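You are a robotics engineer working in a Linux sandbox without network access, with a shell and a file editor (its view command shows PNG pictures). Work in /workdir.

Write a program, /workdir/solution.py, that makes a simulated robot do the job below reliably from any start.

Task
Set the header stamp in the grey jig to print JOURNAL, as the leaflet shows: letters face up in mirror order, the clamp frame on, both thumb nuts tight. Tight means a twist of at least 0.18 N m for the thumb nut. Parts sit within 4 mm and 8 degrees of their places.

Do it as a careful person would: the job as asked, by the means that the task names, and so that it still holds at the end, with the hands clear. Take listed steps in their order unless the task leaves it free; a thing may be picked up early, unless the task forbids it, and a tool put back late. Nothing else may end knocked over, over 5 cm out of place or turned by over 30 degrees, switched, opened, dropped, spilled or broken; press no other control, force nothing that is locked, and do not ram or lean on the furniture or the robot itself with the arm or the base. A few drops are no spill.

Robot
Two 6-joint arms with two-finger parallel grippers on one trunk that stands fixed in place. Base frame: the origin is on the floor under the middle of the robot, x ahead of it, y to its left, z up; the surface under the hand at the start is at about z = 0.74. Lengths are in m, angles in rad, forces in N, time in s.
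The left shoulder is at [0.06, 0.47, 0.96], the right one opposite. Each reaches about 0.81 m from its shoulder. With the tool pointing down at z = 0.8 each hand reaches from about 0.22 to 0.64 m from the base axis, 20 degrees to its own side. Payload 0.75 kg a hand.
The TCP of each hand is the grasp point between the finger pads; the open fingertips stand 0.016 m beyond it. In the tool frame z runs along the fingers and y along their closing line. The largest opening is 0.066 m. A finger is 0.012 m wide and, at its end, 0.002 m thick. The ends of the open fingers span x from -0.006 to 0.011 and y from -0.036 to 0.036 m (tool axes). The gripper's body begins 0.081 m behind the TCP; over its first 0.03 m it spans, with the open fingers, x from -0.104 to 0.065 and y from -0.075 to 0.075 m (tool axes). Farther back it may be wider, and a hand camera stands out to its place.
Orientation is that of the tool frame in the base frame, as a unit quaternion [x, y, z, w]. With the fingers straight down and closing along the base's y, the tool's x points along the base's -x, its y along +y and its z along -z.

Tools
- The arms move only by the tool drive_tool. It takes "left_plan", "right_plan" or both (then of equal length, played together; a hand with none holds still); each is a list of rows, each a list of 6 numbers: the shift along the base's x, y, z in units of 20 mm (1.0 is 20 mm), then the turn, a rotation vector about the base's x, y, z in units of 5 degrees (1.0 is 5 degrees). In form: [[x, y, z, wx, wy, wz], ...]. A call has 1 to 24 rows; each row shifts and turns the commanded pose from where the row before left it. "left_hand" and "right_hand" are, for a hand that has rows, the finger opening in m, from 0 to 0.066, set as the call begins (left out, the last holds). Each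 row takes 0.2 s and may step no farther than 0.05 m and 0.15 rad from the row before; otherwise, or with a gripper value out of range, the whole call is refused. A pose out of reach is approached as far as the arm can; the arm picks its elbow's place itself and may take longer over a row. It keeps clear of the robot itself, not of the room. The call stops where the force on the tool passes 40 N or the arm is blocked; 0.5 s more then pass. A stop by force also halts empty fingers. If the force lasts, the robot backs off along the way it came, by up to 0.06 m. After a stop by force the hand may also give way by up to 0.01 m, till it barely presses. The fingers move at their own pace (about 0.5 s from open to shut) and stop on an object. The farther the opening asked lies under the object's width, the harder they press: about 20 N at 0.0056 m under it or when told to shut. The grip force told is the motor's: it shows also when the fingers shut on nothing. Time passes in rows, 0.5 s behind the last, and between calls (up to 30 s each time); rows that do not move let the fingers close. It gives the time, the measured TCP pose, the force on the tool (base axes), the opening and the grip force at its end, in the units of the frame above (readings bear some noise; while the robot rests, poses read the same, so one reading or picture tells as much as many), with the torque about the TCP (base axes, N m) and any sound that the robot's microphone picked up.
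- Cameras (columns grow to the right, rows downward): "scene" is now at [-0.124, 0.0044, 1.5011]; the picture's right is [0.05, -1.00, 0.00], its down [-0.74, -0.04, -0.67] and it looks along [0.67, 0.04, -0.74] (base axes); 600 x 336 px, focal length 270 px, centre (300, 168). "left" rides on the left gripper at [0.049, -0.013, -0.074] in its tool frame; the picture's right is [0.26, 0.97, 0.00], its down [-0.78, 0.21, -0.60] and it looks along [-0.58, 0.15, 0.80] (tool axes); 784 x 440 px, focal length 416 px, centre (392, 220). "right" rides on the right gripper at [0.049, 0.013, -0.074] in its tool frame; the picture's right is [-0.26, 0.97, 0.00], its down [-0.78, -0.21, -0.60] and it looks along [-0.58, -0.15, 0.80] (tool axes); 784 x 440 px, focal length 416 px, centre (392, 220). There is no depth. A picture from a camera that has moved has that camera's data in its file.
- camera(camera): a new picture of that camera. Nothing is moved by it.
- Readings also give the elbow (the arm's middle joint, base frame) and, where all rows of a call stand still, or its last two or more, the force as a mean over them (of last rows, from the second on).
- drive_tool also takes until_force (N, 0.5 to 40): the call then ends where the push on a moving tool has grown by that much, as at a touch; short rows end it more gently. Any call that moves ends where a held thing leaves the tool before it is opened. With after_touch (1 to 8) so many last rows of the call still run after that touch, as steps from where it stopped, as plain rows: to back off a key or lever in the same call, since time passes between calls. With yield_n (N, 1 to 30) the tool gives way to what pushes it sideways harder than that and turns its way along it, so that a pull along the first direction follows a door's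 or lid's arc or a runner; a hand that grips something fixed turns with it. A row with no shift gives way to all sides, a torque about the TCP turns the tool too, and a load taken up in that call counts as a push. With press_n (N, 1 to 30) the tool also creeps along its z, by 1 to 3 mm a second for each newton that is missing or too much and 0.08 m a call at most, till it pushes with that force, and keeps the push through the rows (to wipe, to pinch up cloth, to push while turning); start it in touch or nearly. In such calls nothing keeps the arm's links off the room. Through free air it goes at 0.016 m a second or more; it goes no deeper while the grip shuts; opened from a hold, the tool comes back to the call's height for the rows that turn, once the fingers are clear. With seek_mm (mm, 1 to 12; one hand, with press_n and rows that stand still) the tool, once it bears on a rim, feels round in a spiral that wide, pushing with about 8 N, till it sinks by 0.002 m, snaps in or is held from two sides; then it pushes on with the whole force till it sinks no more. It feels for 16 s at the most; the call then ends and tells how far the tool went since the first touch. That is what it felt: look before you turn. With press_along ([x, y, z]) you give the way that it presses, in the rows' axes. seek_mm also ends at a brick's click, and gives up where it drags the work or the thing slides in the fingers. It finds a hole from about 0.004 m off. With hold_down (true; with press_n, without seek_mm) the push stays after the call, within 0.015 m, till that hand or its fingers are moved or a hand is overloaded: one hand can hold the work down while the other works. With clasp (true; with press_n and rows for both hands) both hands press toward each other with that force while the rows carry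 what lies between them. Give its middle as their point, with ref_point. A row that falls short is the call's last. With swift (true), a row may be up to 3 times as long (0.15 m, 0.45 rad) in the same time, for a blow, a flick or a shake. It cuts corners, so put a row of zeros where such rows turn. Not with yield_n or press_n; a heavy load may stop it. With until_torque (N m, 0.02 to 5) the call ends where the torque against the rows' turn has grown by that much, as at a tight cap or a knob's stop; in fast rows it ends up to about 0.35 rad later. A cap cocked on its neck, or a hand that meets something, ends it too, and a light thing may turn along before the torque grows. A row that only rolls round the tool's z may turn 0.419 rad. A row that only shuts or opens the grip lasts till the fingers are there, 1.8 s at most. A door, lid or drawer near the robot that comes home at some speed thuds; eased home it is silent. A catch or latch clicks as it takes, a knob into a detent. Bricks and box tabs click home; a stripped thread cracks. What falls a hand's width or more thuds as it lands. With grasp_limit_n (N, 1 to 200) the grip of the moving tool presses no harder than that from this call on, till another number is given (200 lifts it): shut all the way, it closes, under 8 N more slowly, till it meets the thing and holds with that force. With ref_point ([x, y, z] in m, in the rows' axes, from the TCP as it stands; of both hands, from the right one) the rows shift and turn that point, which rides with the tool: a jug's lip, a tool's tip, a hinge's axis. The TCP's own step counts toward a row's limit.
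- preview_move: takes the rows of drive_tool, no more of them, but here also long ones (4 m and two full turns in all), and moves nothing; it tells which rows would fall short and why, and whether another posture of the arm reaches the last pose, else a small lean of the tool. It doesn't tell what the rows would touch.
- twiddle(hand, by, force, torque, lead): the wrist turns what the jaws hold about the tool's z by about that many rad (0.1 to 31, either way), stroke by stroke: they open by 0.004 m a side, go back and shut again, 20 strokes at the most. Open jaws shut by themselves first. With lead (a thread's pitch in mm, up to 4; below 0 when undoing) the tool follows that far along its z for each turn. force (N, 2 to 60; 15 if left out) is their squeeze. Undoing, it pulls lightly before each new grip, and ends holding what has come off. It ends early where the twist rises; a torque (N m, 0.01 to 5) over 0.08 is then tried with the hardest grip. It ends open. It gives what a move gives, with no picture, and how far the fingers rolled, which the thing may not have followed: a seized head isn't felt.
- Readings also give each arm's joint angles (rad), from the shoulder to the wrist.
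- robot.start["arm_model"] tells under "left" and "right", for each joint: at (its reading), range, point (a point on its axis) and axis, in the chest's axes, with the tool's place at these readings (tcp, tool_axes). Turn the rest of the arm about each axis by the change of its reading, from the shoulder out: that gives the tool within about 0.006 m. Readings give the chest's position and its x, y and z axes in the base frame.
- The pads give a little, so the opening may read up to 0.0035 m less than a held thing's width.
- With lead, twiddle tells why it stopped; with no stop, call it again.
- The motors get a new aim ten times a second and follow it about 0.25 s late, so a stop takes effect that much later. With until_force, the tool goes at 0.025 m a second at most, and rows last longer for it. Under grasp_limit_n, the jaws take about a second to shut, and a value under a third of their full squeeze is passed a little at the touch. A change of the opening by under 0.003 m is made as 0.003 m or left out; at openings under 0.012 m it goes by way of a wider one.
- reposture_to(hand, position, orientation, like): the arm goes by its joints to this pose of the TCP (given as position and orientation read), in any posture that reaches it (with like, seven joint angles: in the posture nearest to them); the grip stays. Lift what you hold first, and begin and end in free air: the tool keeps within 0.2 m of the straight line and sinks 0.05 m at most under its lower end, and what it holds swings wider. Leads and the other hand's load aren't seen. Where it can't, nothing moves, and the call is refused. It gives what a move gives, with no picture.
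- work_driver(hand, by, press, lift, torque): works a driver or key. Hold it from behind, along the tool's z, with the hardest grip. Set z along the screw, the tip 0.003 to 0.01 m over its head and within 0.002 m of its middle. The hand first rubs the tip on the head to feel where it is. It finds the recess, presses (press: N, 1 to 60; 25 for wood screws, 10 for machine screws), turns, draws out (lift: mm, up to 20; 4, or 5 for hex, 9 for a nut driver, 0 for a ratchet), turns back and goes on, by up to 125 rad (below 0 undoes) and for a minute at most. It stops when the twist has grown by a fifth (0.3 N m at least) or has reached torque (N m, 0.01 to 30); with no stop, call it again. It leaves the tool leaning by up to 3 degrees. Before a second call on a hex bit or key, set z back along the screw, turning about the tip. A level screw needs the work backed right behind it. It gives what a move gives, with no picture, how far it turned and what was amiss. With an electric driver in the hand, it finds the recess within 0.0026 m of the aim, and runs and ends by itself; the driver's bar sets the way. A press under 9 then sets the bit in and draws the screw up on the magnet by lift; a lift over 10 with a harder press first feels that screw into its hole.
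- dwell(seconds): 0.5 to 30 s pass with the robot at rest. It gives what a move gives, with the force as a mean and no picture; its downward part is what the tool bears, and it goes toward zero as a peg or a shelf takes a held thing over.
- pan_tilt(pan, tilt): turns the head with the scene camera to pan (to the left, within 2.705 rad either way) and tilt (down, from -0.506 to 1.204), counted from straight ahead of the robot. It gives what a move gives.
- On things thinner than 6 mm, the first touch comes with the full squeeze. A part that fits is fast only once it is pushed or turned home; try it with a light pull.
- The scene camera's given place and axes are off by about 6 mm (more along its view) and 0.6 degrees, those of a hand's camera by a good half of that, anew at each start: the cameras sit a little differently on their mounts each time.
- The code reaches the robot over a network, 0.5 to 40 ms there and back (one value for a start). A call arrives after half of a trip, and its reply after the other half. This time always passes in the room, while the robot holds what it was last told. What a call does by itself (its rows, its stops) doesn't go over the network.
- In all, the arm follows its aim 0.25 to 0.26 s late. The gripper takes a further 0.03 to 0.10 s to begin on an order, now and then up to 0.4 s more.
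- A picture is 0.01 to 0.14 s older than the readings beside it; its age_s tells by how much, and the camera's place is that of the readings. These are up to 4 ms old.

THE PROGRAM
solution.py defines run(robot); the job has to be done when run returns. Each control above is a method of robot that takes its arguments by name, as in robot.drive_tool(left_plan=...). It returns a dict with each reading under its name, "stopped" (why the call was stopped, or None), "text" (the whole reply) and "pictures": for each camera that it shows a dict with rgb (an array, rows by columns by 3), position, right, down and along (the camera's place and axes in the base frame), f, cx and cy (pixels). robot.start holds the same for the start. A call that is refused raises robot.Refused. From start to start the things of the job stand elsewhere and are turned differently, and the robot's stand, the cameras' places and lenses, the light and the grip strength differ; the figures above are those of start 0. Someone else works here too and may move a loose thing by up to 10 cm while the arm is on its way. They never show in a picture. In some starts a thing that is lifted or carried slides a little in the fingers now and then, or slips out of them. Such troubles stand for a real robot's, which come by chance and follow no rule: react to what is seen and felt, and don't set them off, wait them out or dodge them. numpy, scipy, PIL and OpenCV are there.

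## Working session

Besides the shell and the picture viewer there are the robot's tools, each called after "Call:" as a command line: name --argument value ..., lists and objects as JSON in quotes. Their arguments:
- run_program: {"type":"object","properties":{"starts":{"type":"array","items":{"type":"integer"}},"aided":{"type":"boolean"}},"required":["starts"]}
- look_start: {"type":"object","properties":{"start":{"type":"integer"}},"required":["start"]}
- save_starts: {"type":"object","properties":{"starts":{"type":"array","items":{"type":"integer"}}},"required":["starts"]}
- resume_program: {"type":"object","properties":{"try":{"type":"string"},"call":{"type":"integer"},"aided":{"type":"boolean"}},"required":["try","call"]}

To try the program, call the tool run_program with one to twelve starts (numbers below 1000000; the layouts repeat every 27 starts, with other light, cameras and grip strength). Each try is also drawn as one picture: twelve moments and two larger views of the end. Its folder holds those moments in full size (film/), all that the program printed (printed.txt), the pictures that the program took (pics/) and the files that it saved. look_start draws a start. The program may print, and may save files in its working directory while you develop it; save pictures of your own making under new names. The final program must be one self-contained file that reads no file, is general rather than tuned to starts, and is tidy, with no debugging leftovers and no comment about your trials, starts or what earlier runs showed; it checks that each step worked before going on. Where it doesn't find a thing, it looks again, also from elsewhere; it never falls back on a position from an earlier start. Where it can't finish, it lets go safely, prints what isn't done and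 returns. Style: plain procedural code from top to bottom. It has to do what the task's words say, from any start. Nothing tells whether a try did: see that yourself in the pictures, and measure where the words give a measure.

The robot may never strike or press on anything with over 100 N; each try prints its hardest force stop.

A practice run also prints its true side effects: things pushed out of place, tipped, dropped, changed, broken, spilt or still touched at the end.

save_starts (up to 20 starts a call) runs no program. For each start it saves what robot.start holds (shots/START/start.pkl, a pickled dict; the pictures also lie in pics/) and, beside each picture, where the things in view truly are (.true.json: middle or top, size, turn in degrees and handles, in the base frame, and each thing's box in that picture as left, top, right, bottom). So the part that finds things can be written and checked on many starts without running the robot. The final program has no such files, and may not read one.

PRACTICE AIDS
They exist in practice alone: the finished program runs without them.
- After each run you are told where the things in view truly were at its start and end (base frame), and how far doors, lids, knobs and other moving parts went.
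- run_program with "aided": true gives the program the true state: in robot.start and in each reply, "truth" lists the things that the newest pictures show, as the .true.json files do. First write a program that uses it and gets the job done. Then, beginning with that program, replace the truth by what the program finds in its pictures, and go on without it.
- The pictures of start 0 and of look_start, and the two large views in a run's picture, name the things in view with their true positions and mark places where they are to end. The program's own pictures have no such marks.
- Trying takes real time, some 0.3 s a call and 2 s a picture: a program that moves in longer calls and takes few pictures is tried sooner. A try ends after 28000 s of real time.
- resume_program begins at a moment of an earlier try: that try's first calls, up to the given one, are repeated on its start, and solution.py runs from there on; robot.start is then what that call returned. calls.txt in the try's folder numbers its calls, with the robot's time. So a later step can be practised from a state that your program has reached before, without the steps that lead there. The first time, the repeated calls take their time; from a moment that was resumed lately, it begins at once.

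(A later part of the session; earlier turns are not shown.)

```bash
cd /workdir && ls && wc -l src/*.py && cat src/g_job.py
```

```text
build.py
dev
pics
runs
shots
solution.py
solution_041.py
src
src_015
src_016
src_021
src_024
src_025
src_028
src_029
src_033
src_035
src_036
src_038
src_040
src_041
start0
v
   66 src/a_geom.py
   97 src/b_kin.py
  132 src/b_shapes.py
  228 src/c_vision.py
  222 src/d_arms.py
  227 src/e_plan.py
  486 src/f_find.py
  386 src/g_job.py
 1844 total


# ---------------------------------------------------------------- the job

RESTING = np.diag(np.r_[2, 2, 1.5, 0.015, 0.015, 0.05] ** 2)
PATIENCE = 2600  # s
TIGHT, WRIST_FRICTION, STROKE, NUT_GAP = 0.18, 0.04, 2.85, 38.0
IN_HAND = np.diag(np.r_[2, 0.6, 2, 0.03, 0.1, 0.03] ** 2)
LONG_IN_HAND = np.diag(np.r_[2, 0.4, 1.5, 0.003, 0.05, 0.003] ** 2)
FRAME_AIMS = [(0, 0, 0), (0, 0.9, 0), (0, -0.9, 0), (1, 0, 0), (-0.8, 0, 0)]


def lose(part):
    part.last, part.pose, part.done = part.pose if part.pose is not None else part.last, None, False


def mistrust(world, part, place):
    """Gives up a part's pose. What seemed to be a fallen part there has to show more clearly to be believed again."""
    if part.fallen:
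        world.mirages.append(carry(place, part.shape.points).mean(0))
    lose(part)


def pick(world, part):
    """Looks at a part from above its grip, takes it and checks the hold. Gives the arm that holds it, or None."""
    for _ in range(3):
        plan, before = plan_pick(world, part), part.pose
        if not np.isfinite(plan.cost):
            return mistrust(world, part, before)
        arm, tool = plan.arm, part.pose @ inv(plan.grip)
        make_way(world, arm)
        travel(world, arm, moved(tool, max(40, CLEAR - 6 - lowest(arm, tool)) * tool[:3, 2] / tool[2, 2]), WIDE)
        view = look(world, arm)
        if not refind(world, view, part, RESTING * (5 if part.fallen else 1)):
            lose(part)
        notice(world, view, part.fallen)
        if part.pose is None:
            return mistrust(world, part, before)
        if seated(world, part) or part.unread and not part.fallen:
            return None
        if part.shape is NUT:
            part.pose = part.pose @ pose(R=turn(Z, -yaw_of(inv(before) @ part.pose)))
        change = between(before, part.pose)
        if norm(change[:3]) + 60 * norm(change[3:]) < 9:
            break
    else:
        return None
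    if not line_up(world, arm, plan.grip, moved(part.pose, 4 * Z), 1.4, gap=plan.width + OPENING):
        return None
    sink(world, arm, plan.grip, part.pose)
    set_fingers(world, arm, 0)
    if abs(arm.gap - plan.width + 1.5) > 3.5:
        set_fingers(world, arm, plan.width + OPENING)
        return mistrust(world, part, part.pose) if part.fallen else None
    grip = inv(tool_of(arm)) @ part.pose
    off_middle = carry(grip @ inv(plan.grip), PAD * Z)[1]
    arm.load, arm.grip, arm.width = part, moved(grip, -off_middle * Y), plan.width
    part.goes += [arm.name] * plan.final
    lose(part)
    return arm


def squared(grip):
    """A box's pose in the fingers with its sides flat on the pads."""
    axis = grip[:3, np.abs(grip[1, :3]).argmax()]
    return moved(pose(PAD * Z), np.r_[0, 0, 0, np.cross(axis, Y) * np.sign(axis[1])]) @ pose(-PAD * Z) @ grip


def measure_grip(arm, view):
    """Measures how the part sits in the fingers, also where it has slid. False where the view doesn't show it there.

    The frame's long edges fit wherever it has slid along them, so its place is always searched for."""
    tool, shape, long = tool_of(arm), arm.load.shape, arm.load.shape is FRAME
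    guess, axes, pads = tool @ (squared(arm.grip) if long else arm.grip), np.kron(np.eye(2), tool[:3, :3]), tool @ pose(PAD * Z)
    doubt = axes @ (LONG_IN_HAND if long else IN_HAND) @ axes.T
    fit = fit_edges(view, shape, guess, guess, doubt)
    if long or fit.score < 0.58:
        tilts = (-4, 0, 4) if long else (-30, -15, 0, 15, 30) if shape is NUT else (0,)
        starts = [pads @ pose((x, 0, z), turn(Y, tilt)) @ inv(pads) @ guess for x in SLIDES for z in (-3, 0, 3) for tilt in tilts]
        starts.append(match_colours(view, shape, guess, 4 * doubt, (), None))
        slid = max((fit_edges(view, shape, T, guess, 4 * doubt) for T in starts), key=lambda fit: fit.score)
        fit = slid if slid.score > max(0.55, fit.score + (0.02 if long else 0.06)) else fit
    if fit.count < 30 or fit.score < 0.45:
        return False
    arm.grip = inv(tool) @ fit.pose
    return True


def in_pocket(world, part):
    if part.pose is None or part.fallen:
        return False
    x, y, z = (inv(world.stamp.pose) @ part.pose)[:3, 3]
    return abs(x) < 2.5 and abs(y) < POCKET_END and abs(z - FLOOR) < 3 and lean_of(part.pose) < 6


def letter_place(world, letter, packed=False):
    """A letter's y in the pocket: against its neighbour as that stands, or with the whole row packed to the right end."""
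    k = WORD.index(letter)
    end = -POCKET_END + sum(WIDTH[other] for other in WORD[:k])
    if k and not packed and world.parts[WORD[k - 1]].pose is not None:
        end = max(end, (inv(world.stamp.pose) @ world.parts[WORD[k - 1]].pose)[1, 3] + WIDTH[WORD[k - 1]] / 2)
    return end + WIDTH[letter] / 2


def goal_of(world, part):
    if part.name in WORD:
        return world.stamp.pose @ pose((0, letter_place(world, part.name), FLOOR))
    if part.shape is FRAME:
        return world.stamp.pose @ pose(RIM * Z)
    return world.stamp.pose @ pose((0, part.side * STUD_Y, THREAD_TOP))


def insert_letter(world, arm, goal):
    """Lowers the held letter into the pocket beside its neighbour, and pushes the row together with it."""
    letter = arm.load.name
    aside = min(3.5, (POCKET_END - letter_place(world, letter) - WIDTH[letter] / 2) / 2 + 0.3)
    if not (line_up(world, arm, arm.grip, goal @ pose((0, max(aside, 3), 37)), 1.6)
            and line_up(world, arm, arm.grip, goal @ pose((0, aside, 11)), 0.9)
            and work_down(world, arm, goal @ pose((0, aside, -0.5)), 3.5)):
        return False
    if letter != WORD[-1]:
        tool, along = goal @ pose((0, aside, -0.5)) @ inv(arm.grip), world.stamp.pose[:2, 1]
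        before = (inv(world.stamp.pose) @ tool_of(arm) @ arm.grip)[1, 3]
        push = min(12, before - letter_place(world, letter, True) + 3)
        swing(world, arm, tool, [(*(-share * push * along), 0) for share in (0.35, 0.7, 1)])
        after = (inv(world.stamp.pose) @ tool_of(arm) @ arm.grip)[1, 3]
        swing(world, arm, tool, [(*((after - before) * along), 0)])
    return True


def insert_frame(world, arm, goal):
    """Lowers the frame over the letters and works it down the studs. It isn't wiggled on top of the letters: they would tip.

    Pressed down, the hand drifts outward and the holes bind on the studs. So it aims a little inward."""
    inward = -outward(arm, goal[:3, 3])
    goal, wiggles = moved(goal, 0.7 * inward), ((1.5, 2 * inward - 2 * Z), (3.5, 2 * inward - 3.5 * Z))
    entry = moved(goal, next(world.frame_aims))
    if not line_up(world, arm, arm.grip, moved(entry, 29 * Z), 0.8, 70) or sink(world, arm, arm.grip, moved(entry, 12 * Z)) > 5.5:
        return False
    arm.load.waits = True
    return work_down(world, arm, moved(goal, 8 * Z), 4, wiggles) and work_down(world, arm, moved(goal, -2 * Z), 5.3, wiggles)


def start_nut(world, arm, goal):
    """Lowers the nut onto its stud. One that the stud may have caught counts as on: lifted, it would take the stamp along.

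    Pressed on the stud's tip, the nut drifts outward. It mustn't slide off, or the stud would jam beside a finger."""
    if not line_up(world, arm, arm.grip, moved(goal, 9 * Z), 0.7):
        return False
    on = work_down(world, arm, moved(goal, -Z), 3.5, ((2.5, -3 * outward(arm, goal[:3, 3])), (2, -Z)))
    miss = between(goal, tool_of(arm) @ arm.grip)
    return on or holding(arm) and miss[2] < 4.3 and norm(miss[:2]) < 2.3


def put_down(world, arm, spot):
    line_up(world, arm, arm.grip, moved(spot, 5 * Z), 3)
    return sink(world, arm, arm.grip, moved(spot, -2.5 * Z)) < 8


def way_in(part, final):
    """The height from which a part is looked at before it is lowered, and what lowers it."""
    if not final:
        return 25, put_down
    return (55, insert_letter) if part.name in WORD else (45, insert_frame) if part.shape is FRAME else (26, start_nut)


def place(world, arm):
    """Takes the held part to its goal, or else to a free spot or back where it was, and lets go there.

    The frame may slide far along the fingers. It goes back whenever it isn't seen in its place there.
    Another part that isn't seen there after a miss is put down, to be taken anew."""
    part, long, seen, missed = arm.load, arm.load.shape is FRAME, True, False
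    if long:
        travel(world, arm, aloft(arm, tool_of(arm)))
        seen = holding(arm) and measure_grip(arm, look(world, arm))
    for attempt in range(7 if holding(arm) else 0):
        part.goal = goal_of(world, part)
        plan = plan_place(world, arm, attempt < 5 and (seen or not missed))
        if not np.isfinite(plan.cost) or long and not seen:
            plan = Bag(final=False, place=part.last)
        height, put = way_in(part, plan.final)
        hover = moved(plan.place, height * Z) @ inv(arm.grip)
        travel(world, arm, hover)
        if not holding(arm):
            break
        before, stamp = arm.grip, world.stamp.pose
        seen = measure_grip(arm, look(world, arm))
        change = between(before, arm.grip)
        slid = norm(change[:3]) + 40 * norm(change[3:]) > 6
        unsure = not seen and (plan.final if long or missed else attempt < 1)
        if attempt < 6 and (slid or unsure):
            continue
        if put(world, arm, world.stamp.pose @ inv(stamp) @ plan.place) or attempt == 6:
            part.pose, arm.load = tool_of(arm) @ arm.grip, None
            set_fingers(world, arm, arm.width + OPENING)
            travel(world, arm, hover)
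            set_fingers(world, arm, WIDE)
            view = look(world, arm)
            if part.fallen or not refind(world, view, part, RESTING):
                lose(part)
                notice(world, view)
            elif plan.final and part.name in WORD[1:]:
                refind(world, view, world.parts[WORD[WORD.index(part.name) - 1]], RESTING)
            return
        missed = True
        if not holding(arm):
            break
    part.last, arm.load = tool_of(arm), None
    travel(world, arm, aloft(arm, tool_of(arm)), WIDE)


def seated(world, part):
    miss = between(goal_of(world, part), part.pose)
    if part.shape is NUT:
        return norm(miss[:2]) < 5 and -10 < miss[2] < 3 and lean_of(part.pose) < 8
    if part.shape is FRAME:
        return norm(miss[:2]) < 3 and -5 < miss[2] < 2.2 and lean_of(part.pose) < 2.5
    slack = (inv(world.stamp.pose) @ part.pose)[1, 3] - letter_place(world, part.name, True)
    most = 2 if part.name == WORD[-2] and not in_pocket(world, world.parts[WORD[-1]]) else 6
    return in_pocket(world, part) and -2.5 < slack < most and lean_of(part.pose) < 4 and abs(miss[5]) < 0.1 and not part.waits


def find(world, part):
    if part.shape is FRAME:
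        return any(find_fallen_frame(world) or find_frame(world) for _ in range(2))
    return any(search(world, [part], views, thorough) for views, thorough in ((12, False), (12, True), (30, True)))


def row_stands(world):
    """Looks the row over. A letter that no view shows standing in the pocket is to be set anew, with all after it."""
    doubted, middle = [world.parts[letter] for letter in WORD], carry(world.stamp.pose, 60 * Z)
    for yaw in (0, 50, 100):
        view = look_at(world, nearer_arm(world, middle), middle, 170, yaw) if doubted else None
        if view is not None:
            doubted = [part for part in doubted if not (refind(world, view, part, RESTING) and in_pocket(world, part))]
    for part in doubted:
        lose(part)
        for letter in WORD[WORD.index(part.name):]:
            world.parts[letter].done = False
    return not doubted


def bring_nearer(world, part):
    """Moves a part toward its seat. A letter needs room beside it, so the next one comes out first if it's already in."""
    if part.name in WORD[:-1] and not part.fallen:
        later = world.parts[WORD[WORD.index(part.name) + 1]]
        if in_pocket(world, later):
            part, later.waits, later.done = later, True, False
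    part.goal, part.tries = goal_of(world, part), part.tries + 1
    arm = pick(world, part)
    if arm is not None:
        place(world, arm)


def grip_nut(world, arm, pads, wrist):
    """Lets go of a nut on its stud, rolls the wrist to an angle, and grips the nut anew. pads: where the pads are to be."""
    if holding(arm):
        set_fingers(world, arm, NUT_GAP)
    follow(world, arm, lift_path(arm, max(2, pads[2, 3] + PAD + 14 - tool_of(arm)[2, 3])))
    if abs(wrist - arm.q[5]) > 0.1:
        roll(world, arm, wrist - arm.q[5])
    q = read_joints(arm, pads @ pose(-PAD * Z))
    goal = true_tool(arm, np.r_[q[:5], wrist]) @ pose(PAD * Z)
    line_up(world, arm, pose(PAD * Z), goal, 1.1, gap=NUT_GAP)
    miss = between(goal, tool_of(arm) @ pose(PAD * Z))
    if norm(miss[:2]) > 3 or abs(miss[2]) > 3.5:
        return False
    set_fingers(world, arm, 0)
    return holding(arm)


def twist_on(world, arm, pads):
    """Twists a nut on in small steps from a fresh grip, as far as the fingers hold. Gives the greatest twist felt."""
    twists = [WRIST_FRICTION]
    if grip_nut(world, arm, pads, arm.q[5] if arm.q[5] < STROKE - 0.4 else -STROKE):
        while len(twists) < 6 and roll(world, arm, 0.065) and holding(arm):
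            twists.append(arm.twist)
    return max(twists) - WRIST_FRICTION


def run_down(world, arm, pads):
    """Turns a nut down its stud, stroke by stroke, till it also resists a fresh grip. Gives the twist felt there.

    Where mere friction has ended a stroke, the next ones end only at a higher torque."""
    misses, limit = 0, 0.08
    for _ in range(16):
        misses = 0 if grip_nut(world, arm, pads, -STROKE) else misses + 1
        if misses == 3:
            break
        if not misses and not roll(world, arm, 2 * STROKE, until_torque=limit):
            twist, limit = twist_on(world, arm, pads), min(limit + 0.025, 0.13)
            if twist > 0.7 * TIGHT:
                return twist
    return 0.0


def twist_tight(world, arm, pads):
    """Runs a nut down and twists it on from several grips. Gives the twist that two of them have reached."""
    peaks = [0.0, run_down(world, arm, pads)]
    while max(peaks) and len(peaks) < (6 if sorted(peaks)[-2] >= TIGHT else 11):
        peaks.append(twist_on(world, arm, pads))
    return sorted(peaks)[-2]


def tighten(world, nut):
    """Runs a nut down its stud, stroke by stroke, and twists it tight."""
    middle, nut.tries = carry(world.stamp.pose, (0, nut.side * STUD_Y, FRAME_TOP + 11)), nut.tries + 2
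    arm = nearer_arm(world, middle)
    leans = np.arange(0, 14, 0.5)
    choices = np.array([pose(middle, turn(np.cross(outward(arm, middle), Z), lean) @ DOWN) for lean in leans])
    pads = choices[(strain(arm, choices @ pose(-PAD * Z)) + (leans / 5) ** 2).argmin()]
    hover = moved(pads @ pose(-PAD * Z), 30 * Z)
    make_way(world, arm)
    travel(world, arm, true_tool(arm, np.r_[read_joints(arm, hover)[:5], np.clip(arm.q[5], -2, 2)]), WIDE)
    arm.width = NUT_WIDTH
    set_fingers(world, arm, NUT_GAP)
    twist = twist_tight(world, arm, pads)
    if holding(arm):
        set_fingers(world, arm, NUT_GAP)
    travel(world, arm, moved(tool_of(arm), 30 * Z))
    set_fingers(world, arm, WIDE)
    nut.pose, nut.fallen = pose(middle - 11 * Z), False
    if not refind(world, look(world, arm), nut, RESTING + np.diag(np.r_[0, 0, 4, 0, 0, 0])):
        lose(nut)
        return False
    return twist >= TIGHT and nut.pose[2, 3] < TABLE + FRAME_TOP + 2.5


def new_world(robot):
    world = Bag(robot=robot, parts=new_parts(), rests=[], mirages=[], bare=np.zeros(GROUND.shape[:2], bool),
                yaws=cycle((20, 60, -20, 90, 40)), frame_aims=cycle(FRAME_AIMS))
    world.arms = [Bag(name=name, shoulder=np.array([60, 470 * side, 960.0]), errors=np.zeros(15), tints=[], load=None)
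                  for name, side in SHOULDER_SIDE.items()]
    take_readings(world, robot.start)
    for arm in world.arms:
        reset_aim(arm)
        arm.mount = inv(tool_of(arm)) @ camera_pose(robot.start["pictures"][arm.name])
    world.parts["first nut"].side, world.parts["second nut"].side = SIDES
    return world


def assemble(world):
    """Fits the parts in their order, from wherever they lie or come to lie: the letters, the frame, and each nut.

    The frame only goes on a row that was just seen to stand; off its seat on the stamp, it goes to the table first."""
    while world.time < PATIENCE and all(part.tries < 14 for part in world.parts.values()):
        part = next((part for part in world.parts.values() if not part.done), None)
        if part is None or part.pose is None and not find(world, part):
            return
        if part.unread and not part.fallen:
            read_label(world, part)
            part.unread = False
        part.waits = part.shape is FRAME and part.pose[2, 3] > TABLE + 25
        if seated(world, part):
            part.done = part.shape is not NUT or tighten(world, part)
        elif part.shape is not FRAME or part.waits or row_stands(world):
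            bring_nearer(world, part)


def set_stamp(world):
    if any(find_stamp(world) for _ in range(2)):
        find_frame(world)
        search(world, [part for part in world.parts.values() if part.shape is not FRAME], 9)
        assemble(world)


def stand_clear(world):
    for arm in world.arms:
        if arm.load is not None:
            travel(world, arm, moved(arm.load.last, 25 * Z) @ inv(arm.grip))
            put_down(world, arm, arm.load.last)
            arm.load = None
        if arm.gap < NUT_GAP:
            set_fingers(world, arm, arm.gap + OPENING)
        park(world, arm)


def run(robot):
    world = new_world(robot)
    for step in (set_stamp, stand_clear):
        try:
            step(world)
        except robot.Refused as refusal:
            print("The robot refused a move:", refusal)
    left = [part.name for part in world.parts.values() if not part.done]
    print("Not done: " + ", ".join(left) if left else "JOURNAL is set, the frame is on and both nuts are tight.")
```

```bash
cd /workdir && cat src/f_find.py && cat dev/load.py
```

```text
# ---------------------------------------------------------------- looking and finding

GROUND = np.stack(np.meshgrid(*[CORNER[k] + COARSE * (np.arange(CELLS[k] // COARSE) + 0.5) for k in (0, 1)], [TABLE],
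                              indexing="ij"), -1)[:, :, 0]
LYING = [(X, angle, 15) for angle in (0, 48, 70, 90, 110, 180)] + [(Y, angle, 15) for angle in (48, 75, 100)]
STAMP_VIEWS = [(0, 310, 45, 0), (20, 280, 0, 0), (20, 220, 90, 0), (70, 170, -90, 20), (30, 170, 90, -10),
               (60, 180, 0, -10), (0, 250, 70, 10), (40, 220, -40, 10), (40, 200, 120, 0)]
BACK = 660.0  # behind this line may stand the leaflet
SLIDES = np.arange(-9, 9.1, 1.5)
ON_FRAME = np.array([(x, y, 4) for x in (-15, 0, 15) for y in range(-100, 101, 10) if x or abs(y) > 60], float)
BESIDE_FRAME = np.array([(x, y, 4) for x in (-28, 0, 28) for y in range(-114, 115, 19) if x or not 50 < abs(y) < 110], float)
REST = Bag(solids=[box(28, 125, (-14, -10), BEECH)] + [box(28, (s * 66, s * 78), (-10, 0), BEECH) for s in SIDES], prints=())


def camera_pose(picture):
    axes = np.array([picture["right"], picture["down"], picture["along"]], float).T
    return pose(1000 * np.array(picture["position"]), Rotation.from_matrix(axes).as_matrix())


def tint_of(picture):
    """The colour that a picture gives the table, unless it is washed out. Most that is bright there is bare wood."""
    view = new_view(picture, camera_pose(picture))
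    pixels = project(view, GROUND[(np.abs(GROUND[..., :2] - (460, 0)) < (200, 450)).all(-1)][::3])
    seen = sample(view.rgb, pixels[:, None])[in_view(view, pixels), 0]
    if len(seen) < 200:
        return LIT_WOOD
    light = seen.sum(1)
    tint = np.median(seen[light >= 0.75 * np.percentile(light, 85)], 0) + 1
    return tint if np.median(tint) < 245 else LIT_WOOD


def grid_poses(xs, ys, z, yaws):
    spots = np.array([(x, y, z) for x in xs for y in ys], float)
    poses = np.repeat([pose(R=turn(Z, yaw)) for yaw in yaws], len(spots), 0)
    poses[:, :3, 3] = np.tile(spots, (len(yaws), 1))
    return poses


def scan(view, shape, poses, count, away=()):
    """The few poses, well apart, at which a shape's colours match a distant view best."""
    middle = pose(poses[:, :3, 3].mean(0))
    points, colours = (a[:220] for a in painted(view, shape, middle, (), WOOD))
    worth = np.concatenate([likeness(view, view.colours[0], points, colours, poses[k:k + 2000])
                            for k in range(0, len(poses), 2000)])
    found = []
    for T in away:
        worth[(np.abs(carry(inv(T), poses[:, :3, 3])[:, :2]) < (48, 200)).all(1)] = -1
    for _ in range(count):
        found.append(poses[worth.argmax()])
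        worth[norm(poses[:, :3, 3] - found[-1][:3, 3]) < 45] = -1
    return found


def overview(world):
    for arm in world.arms:
        park(world, arm)
    world.robot.pan_tilt(pan=0.0, tilt=0.9)
    picture = world.robot.camera(camera="scene")["pictures"]["scene"]
    return new_view(picture, camera_pose(picture), tint_of(picture))


def fit_stamp(view, guess, doubt, others, search):
    fit = locate(view, STAMP, guess, doubt, others, search=search)
    return fit_edges(view, STAMP, fit.pose, fit.pose, doubt + spread(1, 0.5), others, (2, 1.5, 1.5))


def sight_stamp(world, arm, view):
    """Where the view shows enough of the stamp, learns from it where the arm truly stands."""
    others = standing(world)[1:] + ([] if arm.load is None else [(arm.load.shape, tool_of(arm) @ arm.grip)])
    if len(seen_edges(view, STAMP, world.stamp.pose, others)[0]) < 110:
        return False
    J = stamp_steps(world, arm, arm.q)
    doubt = J @ world.doubt @ J.T + spread(0.6, 0.25)
    fit = fit_stamp(view, world.stamp.pose, doubt, others, np.trace(doubt[:3, :3]) > 6)
    if fit.score < 0.78:
        wider = fit_stamp(view, world.stamp.pose, doubt + spread(3, 1), others, True)
        fit = wider if wider.score > max(0.68, fit.score + 0.05) else fit
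    if fit.score < 0.55:
        return False
    known = np.linalg.inv(np.linalg.inv(2 * fit.known + 1e-4 * np.eye(6)) + spread(0.2, 0.08))
    world.sights.append(Bag(arm=arm, q=arm.q, pose=inv(view.cam) @ fit.pose, known=known, misfit=0))
    calibrate(world)
    return True


def look(world, arm):
    picture = world.robot.camera(camera=arm.name)["pictures"][arm.name]
    if len(arm.tints) < 5:
        arm.tints.append(tint_of(picture))
    view = new_view(picture, true_camera(arm, arm.q), np.median(arm.tints, 0))
    view.free = finger_mask(view, tool_of(arm), arm.gap)
    view.sighted = sight_stamp(world, arm, view)
    view.cam = true_camera(arm, arm.q)
    view.free = finger_mask(view, tool_of(arm), arm.gap)
    return view


def make_way(world, arm):
    for other in world.arms:
        if other is not arm:
            park(world, other)


def look_at(world, arm, point, distance, yaw, lean=0):
    """Looks at a point between the open fingers, with the hand turned about as wished and within easy reach."""
    wish = turn(Z, -SHOULDER_SIDE[arm.name] * yaw) @ turn(Y, lean) @ DOWN
    steps = np.radians([(a, b, c) for a in range(-40, 41, 8) for b in range(-40, 41, 8) for c in range(-90, 91, 15)])
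    tools = np.tile(np.eye(4), (len(steps), 1, 1))
    tools[:, :3, :3] = Rotation.from_rotvec(steps * [1, 1, 0]).as_matrix() @ Rotation.from_rotvec(steps * Z).as_matrix() @ wish
    eye = arm.mount[:3, 3]
    tools[:, :3, 3] = point - tools[:, :3, :3] @ (eye + distance * (12 * Z - eye) / norm(12 * Z - eye))
    low = (tools[:, 2, :3] @ HAND_ENDS.T).min(1) + tools[:, 2, 3]
    tools[:, 2, 3] += np.maximum(0, CLEAR - low)
    costs = (strain(arm, tools) + (steps ** 2) @ [6, 6, 1.5] + np.maximum(0, CLEAR - low) / 15
             + np.maximum(0, np.abs(tools[:, 0, 3] - 420) - 160) / 5)
    if not np.isfinite(costs.min()):
        return None
    make_way(world, arm)
    travel(world, arm, tools[costs.argmin()], WIDE)
    return look(world, arm)


def nearer_arm(world, point):
    return min(world.arms, key=lambda arm: norm(point - arm.shoulder))


def find_stamp(world):
    """Finds the stamp in the head's view, and lets each hand learn its errors by looking at it from several sides."""
    scene = overview(world)
    for guess in scan(scene, STAMP, grid_poses(range(360, 620, 5), range(-280, 280, 7), TABLE, (-8, 0, 8)), 3):
        world.stamp, world.sights = Bag(first=guess, pose=guess), []
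        for arm in world.arms:
            arm.errors = np.zeros(15)
        calibrate(world)
        if all(learn_arm(world, arm) for arm in world.arms):
            return True
    return False


def learn_arm(world, arm):
    side, seen = SHOULDER_SIDE[arm.name], 0
    for n, (y, distance, yaw, lean) in enumerate(STAMP_VIEWS):
        if seen >= 6 or n - seen > 3:
            break
        view = look_at(world, arm, carry(world.stamp.pose, (0, side * y, FLOOR)), distance, yaw, lean)
        seen += view is not None and view.sighted
    return seen >= 4


def evidence(fit):
    return (fit.score - 0.55) * fit.count


def refind(world, view, part, doubt, search=False):
    """Measures a part anew near its known pose. False where the view doesn't show it there."""
    guesses = [part.pose] + [part.pose @ pose(13 * Z, DOWN)] * int(part.shape is NUT and part.pose[2, 3] < TABLE + 20)
    if part.shape is FRAME and not search:
        guesses = [part.pose @ pose(slide * Y) for slide in SLIDES]
    for wide in ([True] if search else [False, True]):
        fit = max((locate(view, part.shape, T, doubt * (4 if wide and not search else 1), standing(world, part),
                          None if part.name in WORD else WOOD, wide) for T in guesses), key=evidence)
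        by_edges = fit.score > 0.65 and (part.fallen or part.shape is NUT)  # a nut's glint spoils its colours
        if fit.count >= 30 and (by_edges or not part.fallen and fit.score > 0.5 and fit.alike > 0.5):
            part.pose = fit.pose
            part.fallen = part.fallen or lean_of(fit.pose) > 60
            return True
    return False


def blobs(view, mask, z, areas):
    """The middles, at height z, of the patches of a mask whose areas (mm²) lie within bounds."""
    _, _, stats, middles = cv2.connectedComponentsWithStats((mask & view.free).astype(np.uint8))
    places = on_level(view, middles[1:], z)
    depth = carry(inv(view.cam), places)[:, 2]
    area = stats[1:, cv2.CC_STAT_AREA] * (depth / view.f) ** 2
    return places[(area > areas[0]) & (area < areas[1]) & (depth < 480) & (places[:, 0] < 770) & (np.abs(places[:, 1]) < 560)]


def face_colours(letter):
    """Points on a letter's face and round it, with their colours."""
    points = np.array([(x, y, 33) for x in np.arange(-11, 11.1, 1.1) for y in np.arange(-11, 11.1, 1.1)])
    ink = cv2.blur(LETTERS[letter].prints[0][1].astype(np.float32), (5, 5))
    red = sample(ink, (points[:, None, :2] + 10) * INK)
    plate = (np.abs(points[:, :2]) < (9.75, WIDTH[letter] / 2 - 0.2)).all(1)[:, None]
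    return points, np.where(plate, red * RED + (1 - red) * WHITE[0], (120, 125, 120))


def read_letter(view, place):
    """The likeliest letters, with their poses, for a red patch."""
    guesses, near = [], np.arange(-3, 3.1, 1.5)
    poses = grid_poses(place[0] + near, place[1] + near, place[2] - 33, range(-180, 180, 12))
    for letter in WORD:
        worth = likeness(view, view.colours[0], *face_colours(letter), poses) + 0.02 * poses[:, 0, 0]
        for _ in range(2 if letter == "O" else 1):
            best = worth.argmax()
            guesses.append((worth[best], letter, poses[best]))
            worth[np.abs(poses[:, :2, 0] @ poses[best, :2, 0]) > 0.6] = -1
    return sorted(guesses, key=lambda guess: -guess[0])[:2]


def explained(view, place, parts, z):
    """Whether the patch at a place belongs to one of these parts, whose middles lie z over their undersides."""
    return any(norm(on_level(view, project(view, carry(p.pose, z * Z)), place[2]) - place) < 9 for p in parts if p.pose is not None)


def notice_letters(world, view, red):
    loose = np.diag(np.r_[2.5, 2.5, 2.5, 0.01, 0.01, 0.1] ** 2)
    for place in blobs(view, red, TABLE + 35, (30, 240)):
        if explained(view, place, [world.parts[letter] for letter in WORD if not world.parts[letter].fallen], 33):
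            continue
        fits = [(locate(view, LETTERS[letter], T, loose, standing(world, world.parts[letter]), None, False), letter)
                for worth, letter, T in read_letter(view, place) if worth > 0.5]
        fits = [(fit, letter) for fit, letter in fits if fit.count >= 50 and fit.alike > 0.6 and fit.score + fit.alike > 1.36]
        if fits:
            fit, letter = max(fits, key=lambda entry: entry[0].score + 2 * entry[0].alike)
            part = world.parts[letter]
            if not part.done:
                before = part.pose if part.pose is not None else part.last
                backwards = letter in "NO" and before is not None and fit.pose[:2, 0] @ before[:2, 0] < 0
                part.pose, part.shape, part.fallen = fit.pose @ pose(R=turn(Z, 180 * backwards)), LETTERS[letter], False


def notice_nuts(world, view, yellow):
    nuts, loose = [part for part in world.parts.values() if part.shape is NUT], np.diag(np.r_[3, 3, 1, 0.01, 0.01, 0.01] ** 2)
    for place in blobs(view, yellow, TABLE + 10, (200, 900)):
        missing = [nut for nut in nuts if nut.pose is None]
        if not missing or explained(view, place, nuts, 10) or (np.abs(carry(inv(world.stamp.pose), place)[:2]) < (40, 125)).all():
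            continue
        fits = [locate(view, NUT, T, loose, standing(world)) for T in (pose(place - 10 * Z), pose(place + 3 * Z, DOWN))]
        fit = max(fits, key=evidence)
        if any(nut.pose is not None and norm((nut.pose - fit.pose)[:2, 3]) < 20 for nut in nuts):
            continue
        least = 0.5 if missing[0].last is None else 0.6
        if fit.count >= 70 and fit.score > least and fit.alike > (0.4 if fit.score > 0.72 else 0.6):
            missing[0].pose, missing[0].fallen = fit.pose, lean_of(fit.pose) > 10


def edge_maps(view):
    """For eight directions, how clearly the picture shows an edge across that direction near each pixel."""
    gx, gy = (cv2.Sobel(view.tone, -1, *order, scale=0.125) for order in ((1, 0), (0, 1)))
    slopes = [norm(gx * np.cos(a) + gy * np.sin(a)) for a in np.arange(8) * np.pi / 8]
    clear = [np.maximum(0, slopes[k] - 2 * slopes[k - 4]) * view.free for k in range(8)]
    return np.array([cv2.dilate((c / (c + 1.5 * view.grain)).astype(np.float32), np.ones((5, 5), np.uint8)) for c in clear])


def slid_onto_edges(view, edges, shape, T, stride):
    """A pose slid across the picture to where the shape's edges are met best, and how well they are met."""
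    whole = Bag(**{**vars(view), "free": np.ones_like(view.free)})
    pixels, normals, _ = edge_steps(view, T, *(a[::2] for a in seen_edges(whole, shape, T)))
    if len(pixels) < 20:
        return 0.0, T
    shifts = np.round(np.mgrid[-0.5:0.5:17j, -0.5:0.5:17j].reshape(2, -1).T * stride)
    u, v = np.clip(np.round(pixels + shifts[:, None]).astype(int), 0, np.array(view.free.shape[::-1]) - 1).T
    worth = edges[np.round(np.arctan2(normals[:, 1], normals[:, 0]) * 8 / np.pi).astype(int)[:, None] % 8, v, u].mean(0)
    return worth.max(), moved(T, view.cam[:3, :2] @ shifts[worth.argmax()] * carry(inv(view.cam), T[:3, 3])[2] / view.f)


def amid_table(view, place):
    """Whether the view shows mostly bare table round a place. The leaflet's pictures of the parts have none round them."""
    pixels = project(view, np.c_[place[:2] + 30 * ROUND, np.full(len(ROUND), TABLE)])
    return np.mean(in_view(view, pixels) & (norm((sample(view.colours[0], pixels) - view.wood)[:, 1:]) < 0.15)) > 0.55


def fallen_guesses(world, view, shape, mark, ways, colour, heights):
    """Poses, best first, that put a shape's marked point near an unexplained patch of its colour and its edges on edges."""
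    turns = [turn(Z, yaw) @ turn(axis, angle) for axis, angle, step in ways for yaw in range(0, 360 if angle % 180 else 180, step)]
    eye, edges, pixels = view.cam[:3, 3], edge_maps(view), np.argwhere(colour & view.free)[:, ::-1]
    for other, T in standing(world)[1:]:
        if other is not FRAME:
            pixels = pixels[~np.isfinite(cast(grown(other), T, eye, rays(view, pixels))[0])]
    stride, patches = 18 * view.f / (eye[2] - TABLE), []
    while len(pixels) >= 10:
        near = norm(pixels - pixels[norm(pixels - view.centre).argmin()]) < 1.2 * stride
        pixel, pixels, guesses = pixels[near].mean(0), pixels[~near], []
        for level in (2, 18, 34, 48) if near.sum() >= 10 else ():
            below = on_level(view, pixel, TABLE + level + 12)
            borne = level < heights[tuple(cells(below))] + 6 if below[0] < BACK else level < 6 and amid_table(view, below)
            if borne and norm(below - eye) < 370:
                for R in turns:
                    place = on_level(view, pixel, TABLE + level + ((mark - shape.points) @ R[2]).max())
                    guesses.append(slid_onto_edges(view, edges, shape, pose(place - R @ mark, R), stride))
        patches += sorted(guesses, key=lambda guess: -guess[0])[:10]
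    return [T for _, T in sorted(patches, key=lambda guess: -guess[0])[:60]]


def share_in_colour(view, shape, T, others):
    """How much of a shape's picture has about the hue that it should have; none where a letter's wood would be too dark."""
    points, colours = painted(view, shape, T, others, None)
    if len(points) < 40:
        return 0.0
    seen = sample(view.colours[0], project(view, carry(T, points))) - view.wood
    right = norm((seen - channels(colours) + channels(WOOD))[:, 1:]) < 0.3
    return float(right.mean()) if shape is NUT or np.mean(right & (seen[:, 0] > -0.09)) > 0.2 else 0.0


def inside(points, things):
    return any(((low < local) & (local < high)).all(1).any()
               for shape, T in things for local in [carry(inv(T), points)] for low, high, _, _ in shape.solids)


def notice_fallen(world, view, part, colour):
    """Looks for a part that may lie in any way and on anything."""
    if part.shape is NUT:
        shape, mark, ways = NUT, 7 * Z, [(X, 0, 360), (X, 180, 360), (X, 90, 20), (X, 24, 60), (X, 48, 40), (X, 152, 60)]
    else:
        shape, mark, ways = BLANKS[part.name], 32 * Z, LYING
    others, heights, fits = standing(world), height_maps(world, part)[3], []
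    for T in fallen_guesses(world, view, shape, mark, ways, colour, heights):
        along = np.r_[T[:3, 3] - view.cam[:3, 3], 0, 0, 0]
        doubt = spread(3, 9) + 36 * np.outer(along, along) / (along @ along)
        fit = fit_edges(view, shape, T, T, doubt, others, (5, 5, 4, 3, 3, 2.5, 2, 1.5, 1.5))
        points = carry(fit.pose, shape.points)
        middle, foot = points.mean(0), points[:, 2].min() - TABLE
        if (fit.count < 60 or fit.score < 0.68 + 0.05 * sum(norm(place - middle) < 20 for place in world.mirages)
                or not -6 < foot < heights[tuple(cells(middle))] + 10 or inside((points + middle) / 2, others[shape is NUT:])):
            continue
        edge_on = shape is NUT and abs(fit.pose[:3, 2] @ along[:3]) < 0.12 * norm(along)
        least = 0.4 if shape is NUT else 0.7 if lean_of(fit.pose) > 45 else 0.48
        if (not edge_on or amid_table(view, middle)) and share_in_colour(view, shape, fit.pose, others) > least:
            fits.append(fit)
    if fits:
        part.pose, part.shape, part.unread = max(fits, key=evidence).pose, shape, part.name in ("N", "O")
        part.fallen = shape is not NUT or lean_of(part.pose) > 9
        if not part.fallen:
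            part.pose = pose(part.pose[:3, 3])


def letter_signs(view, redder, yellower, thorough):
    """Red, or a thin white line with some red beside it, which is all that a lying letter may show of its face.

    One that stands on its face shows only wooden corners."""
    blue = cv2.GaussianBlur(np.log(view.rgb[..., 2] + 14), (0, 0), 0.7)
    white = cv2.morphologyEx(blue, cv2.MORPH_TOPHAT, np.ones((7, 7), np.uint8))
    signs = (redder > 0.25) | (white > 0.14) & (cv2.dilate(redder, np.ones((11, 11), np.uint8)) > 0.08)
    if thorough:
        edges = edge_maps(view)
        signs |= (np.minimum(edges[:4], edges[4:]).max(0) > 0.25) & (np.abs(redder) < 0.2) & (np.abs(yellower) < 0.2)
    return signs


def table_colour(world, view):
    pixels = np.argwhere(view.free & (view.colours[0][..., 2] > 0.15))[::23, ::-1]
    pixels = pixels[~np.isfinite(cast(STAMP, world.stamp.pose, view.cam[:3, 3], rays(view, pixels))[0])]
    return np.median(view.colours[0][pixels[:, 1], pixels[:, 0]], 0) if len(pixels) > 800 else channels(WOOD)


def notice(world, view, thorough=False):
    """Takes note of letters and nuts that the view shows at new places."""
    view.wood = table_colour(world, view)
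    _, redder, yellower = np.moveaxis(view.colours[0] - view.wood, -1, 0)
    notice_letters(world, view, redder > 0.38)
    notice_nuts(world, view, yellower > 0.28)
    for part in world.parts.values():
        if part.pose is None and part.last is not None and part.shape is not FRAME:
            signs = yellower > 0.28 if part.shape is NUT else letter_signs(view, redder, yellower, thorough)
            notice_fallen(world, view, part, signs)


def chart(world, view, reach):
    """Marks the bare table, brown or washed out, within reach of a view's camera. Gives where it shows the table at all."""
    pixels = project(view, GROUND)
    shown = in_view(view, pixels) & (norm(GROUND - view.cam[:3, 3]) < reach)
    rgb = sample(cv2.blur(view.rgb, (3, 3)), pixels)
    world.bare |= shown & (rgb[..., 0] > np.minimum(1.22 * rgb[..., 2] + 4, 250))
    return shown


def survey(world):
    """The head's view, set right by the stamp, and how much the table's places stand out in it."""
    scene = overview(world)
    fit = locate(scene, STAMP, world.stamp.pose, spread(8, 0.05), standing(world)[1:])
    scene.cam = moved(scene.cam, between(fit.pose, world.stamp.pose)[:3])
    chart(world, scene, 1200)
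    plain = channels(cv2.medianBlur(scene.rgb.clip(0, 255).astype(np.uint8), 13))
    contrast = np.clip(norm(cv2.GaussianBlur(channels(scene.rgb) - plain, (0, 0), 0.8)) * 12 - 1, 0, 1)
    return scene, sample(cv2.dilate(contrast, np.ones((3, 3), np.uint8)), project(scene, GROUND + 10 * Z))


def search(world, parts, views, thorough=False):
    """Looks closely at what stands out on the table, first near where the parts last were, till they are found."""
    _, weight = survey(world)
    for shape, T in standing(world) + world.rests:
        weight[(np.abs(carry(inv(T), GROUND)[..., :2]) < np.abs(shape.solids[0][1][:2]).clip(15) + 15).all(-1)] *= 0.1
    weight = (weight + 0.01) * ((np.abs(GROUND[..., 0] - 470) < 240) & (np.abs(GROUND[..., 1] - world.stamp.pose[1, 3]) < 400))
    for part in parts:
        if part.pose is None and part.last is not None:
            weight *= 0.2 + np.exp(-(norm(GROUND - part.last[:3, 3]) / 120) ** 2)
    side = 0
    for n in range(views):
        if all(part.pose is not None for part in parts):
            break
        blurred = cv2.GaussianBlur(weight, (0, 0), 30 / COARSE) * np.where(side * GROUND[..., 1] > 0, 4, 1)
        point = GROUND.reshape(-1, 3)[blurred.argmax()]
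        arm = nearer_arm(world, point)
        view, side = look_at(world, arm, point, 260, next(world.yaws), 12), SHOULDER_SIDE[arm.name]
        weight[norm(GROUND - point) < 45] *= 0.4
        if view is not None:
            notice(world, view, thorough or n >= 8)
            weight[cv2.erode(chart(world, view, 400).astype(np.uint8), np.ones((11, 11), np.uint8)) > 0] *= 0.05
    return all(part.pose is not None for part in parts)


def find_frame(world):
    """Finds a frame that lies level, where the head's view suggests it."""
    frame, level = world.parts["frame"], np.diag(np.r_[12, 12, 7, 0.02, 0.02, 0.08] ** 2)
    poses = grid_poses(range(260, 700, 7), world.stamp.pose[1, 3] + np.arange(-260, 261, 10), TABLE + 8, range(-90, 90, 7))
    for guess in scan(survey(world)[0], FRAME, poses, 3, [world.stamp.pose]):
        for yaw in (20, 60):
            view = look_at(world, nearer_arm(world, guess[:3, 3]), guess[:3, 3], 270, yaw, 5)
            frame.pose, frame.fallen = guess, False
            if view is not None and refind(world, view, frame, level, True):
                if not world.rests and frame.pose[2, 3] > TABLE + 8:
                    world.rests.append((REST, frame.pose))
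                return True
            frame.pose = None
    return False


def frame_signs(world, view):
    """1 where a view has the frame's colour, -1 where it has another, 0 where the grey jig or a finger hides the answer."""
    lighter, redder, yellower = np.moveaxis(view.colours[0] - table_colour(world, view), -1, 0)
    dark, jig = (np.hypot(redder + 0.18, yellower + 0.36) < 0.18) & (lighter < 0.02), np.zeros(view.free.shape, np.uint8)
    colour = cast(STAMP, world.stamp.pose, view.cam[:3, 3], rays(view, np.argwhere(view.free)[:, ::-1]))[1]
    jig[view.free] = colour[:, 2] > colour[:, 0]
    unknown = dark & (cv2.dilate(jig, np.ones((5, 5), np.uint8)) > 0) | ~view.free
    return np.pad(np.where(unknown, 0, 2.0 * dark - 1)[1:-1, 1:-1], 1).astype(np.float32)


def frame_by_signs(world, views):
    """The pose at which the frame best covers its colour in all these views, searched from coarse to fine."""
    rng, y = np.random.default_rng(len(world.sights)), world.stamp.pose[1, 3]
    low, high = np.array([[270, y - 300, TABLE, -1.6, -0.6, -3], [680, y + 300, TABLE + 70, 1.6, 0.6, 3]])
    tries = rng.uniform(low, high, (30000, 6)) * [1, 1, 1, 0.4, 0.6, 1]
    for size in np.geomspace(10, 0.7, 14):
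        turns = Rotation.from_euler("yxz", tries[:, 3:]).as_matrix()
        on, beside = (points @ turns.transpose(0, 2, 1) + tries[:, None, :3] for points in (ON_FRAME, BESIDE_FRAME))
        foot = on[..., 2].min(1) - TABLE
        on_stamp = (np.abs(carry(inv(world.stamp.pose), on)[..., :2]) < (25, 110)).all(-1).any(-1)
        worth = -np.abs(foot - 4) / 400 - np.maximum(0, -foot) / 20 - ~on_stamp * np.maximum(0, foot - 18) / 30
        for view in views:
            signs = cv2.GaussianBlur(view.signs, (0, 0), 0.3 + 0.6 * size * view.f / (view.cam[2, 3] - TABLE))
            worth += sample(signs, project(view, on)).mean(1) - 0.5 * np.maximum(0, sample(signs, project(view, beside))).mean(1)
        found, best = pose(tries[worth.argmax(), :3], turns[worth.argmax()]), tries[np.argsort(-worth)[:int(20 + 30 * size)]]
        tries = np.clip(rng.choice(best, 5000) + size * rng.standard_normal((5000, 6)) * [1, 1, 1, 0.04, 0.012, 0.012], low, high)
    return found


def find_fallen_frame(world):
    """Finds a frame that may lie in any way and on anything. Its edges have to fit in two views."""
    frame, views, others = world.parts["frame"], [survey(world)[0]], standing(world)
    views[0].signs = frame_signs(world, views[0])
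    guess = frame_by_signs(world, views)
    for yaw in (20, 80, -20, 110, 50):
        view = look_at(world, nearer_arm(world, guess[:3, 3]), guess[:3, 3], 290, yaw, 5)
        if view is None:
            continue
        view.signs, views = frame_signs(world, view), views + [view]
        guess = frame_by_signs(world, views)
        starts = [guess @ pose((0, slide, 4), turn(Y, angle)) @ pose(-4 * Z)
                  for angle in range(-90, 90, 10) for slide in (-4, 0, 4)]
        fits = [fit_edges(view, FRAME, T, T, spread(4, 5), others, (6, 5, 5, 4, 3, 2.5, 2, 1.5, 1.5)) for T in starts]
        fit = max(fits, key=evidence)
        checks = [fit_edges(earlier, FRAME, fit.pose, fit.pose, spread(1.5, 0.7), others) for earlier in views[1:-1]]
        if evidence(fit) > 20 and any(evidence(check) > 12 for check in checks):
            frame.pose, frame.fallen = fit.pose if fit.pose[2, 2] > 0 else fit.pose @ pose(8 * Z, DOWN), False
            return True
    return False


def read_label(world, part):
    """N and O look the same either way round. The label on the block's side tells which way they stand."""
    arm, seen = nearer_arm(world, part.pose[:3, 3]), (yaw_of(part.pose) + 90) % 180 - 90
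    for aside, lean in ((0, -12), (25, -24), (-25, -24)):
        view = look_at(world, arm, carry(part.pose, 20 * Z), 150, aside - SHOULDER_SIDE[arm.name] * seen, lean)
        if view is None or not refind(world, view, part, RESTING):
            continue
        ahead = carry(inv(part.pose), view.cam[:3, 3])[0]
        points = [[(10 * np.sign(ahead), y, z) for y in np.arange(-5, 5.1, 0.5)] for z in np.arange(13, 25, 0.5)]
        pixels = project(view, carry(part.pose, points))
        if abs(ahead) > 40 and in_view(view, pixels).all():
            light = sample(view.rgb, pixels)[..., 0] + 10
            labelled = np.percentile(light / cv2.morphologyEx(light, cv2.MORPH_CLOSE, np.ones((7, 7), np.uint8)), 6) < 0.85
            part.pose = part.pose @ pose(R=turn(Z, 180 * (labelled == (ahead > 0))))
            return
import glob as _g
for f in sorted(_g.glob('/workdir/src/*.py'))+['/workdir/dev/vis.py']: exec(compile(open(f).read(),f,'exec'))
```

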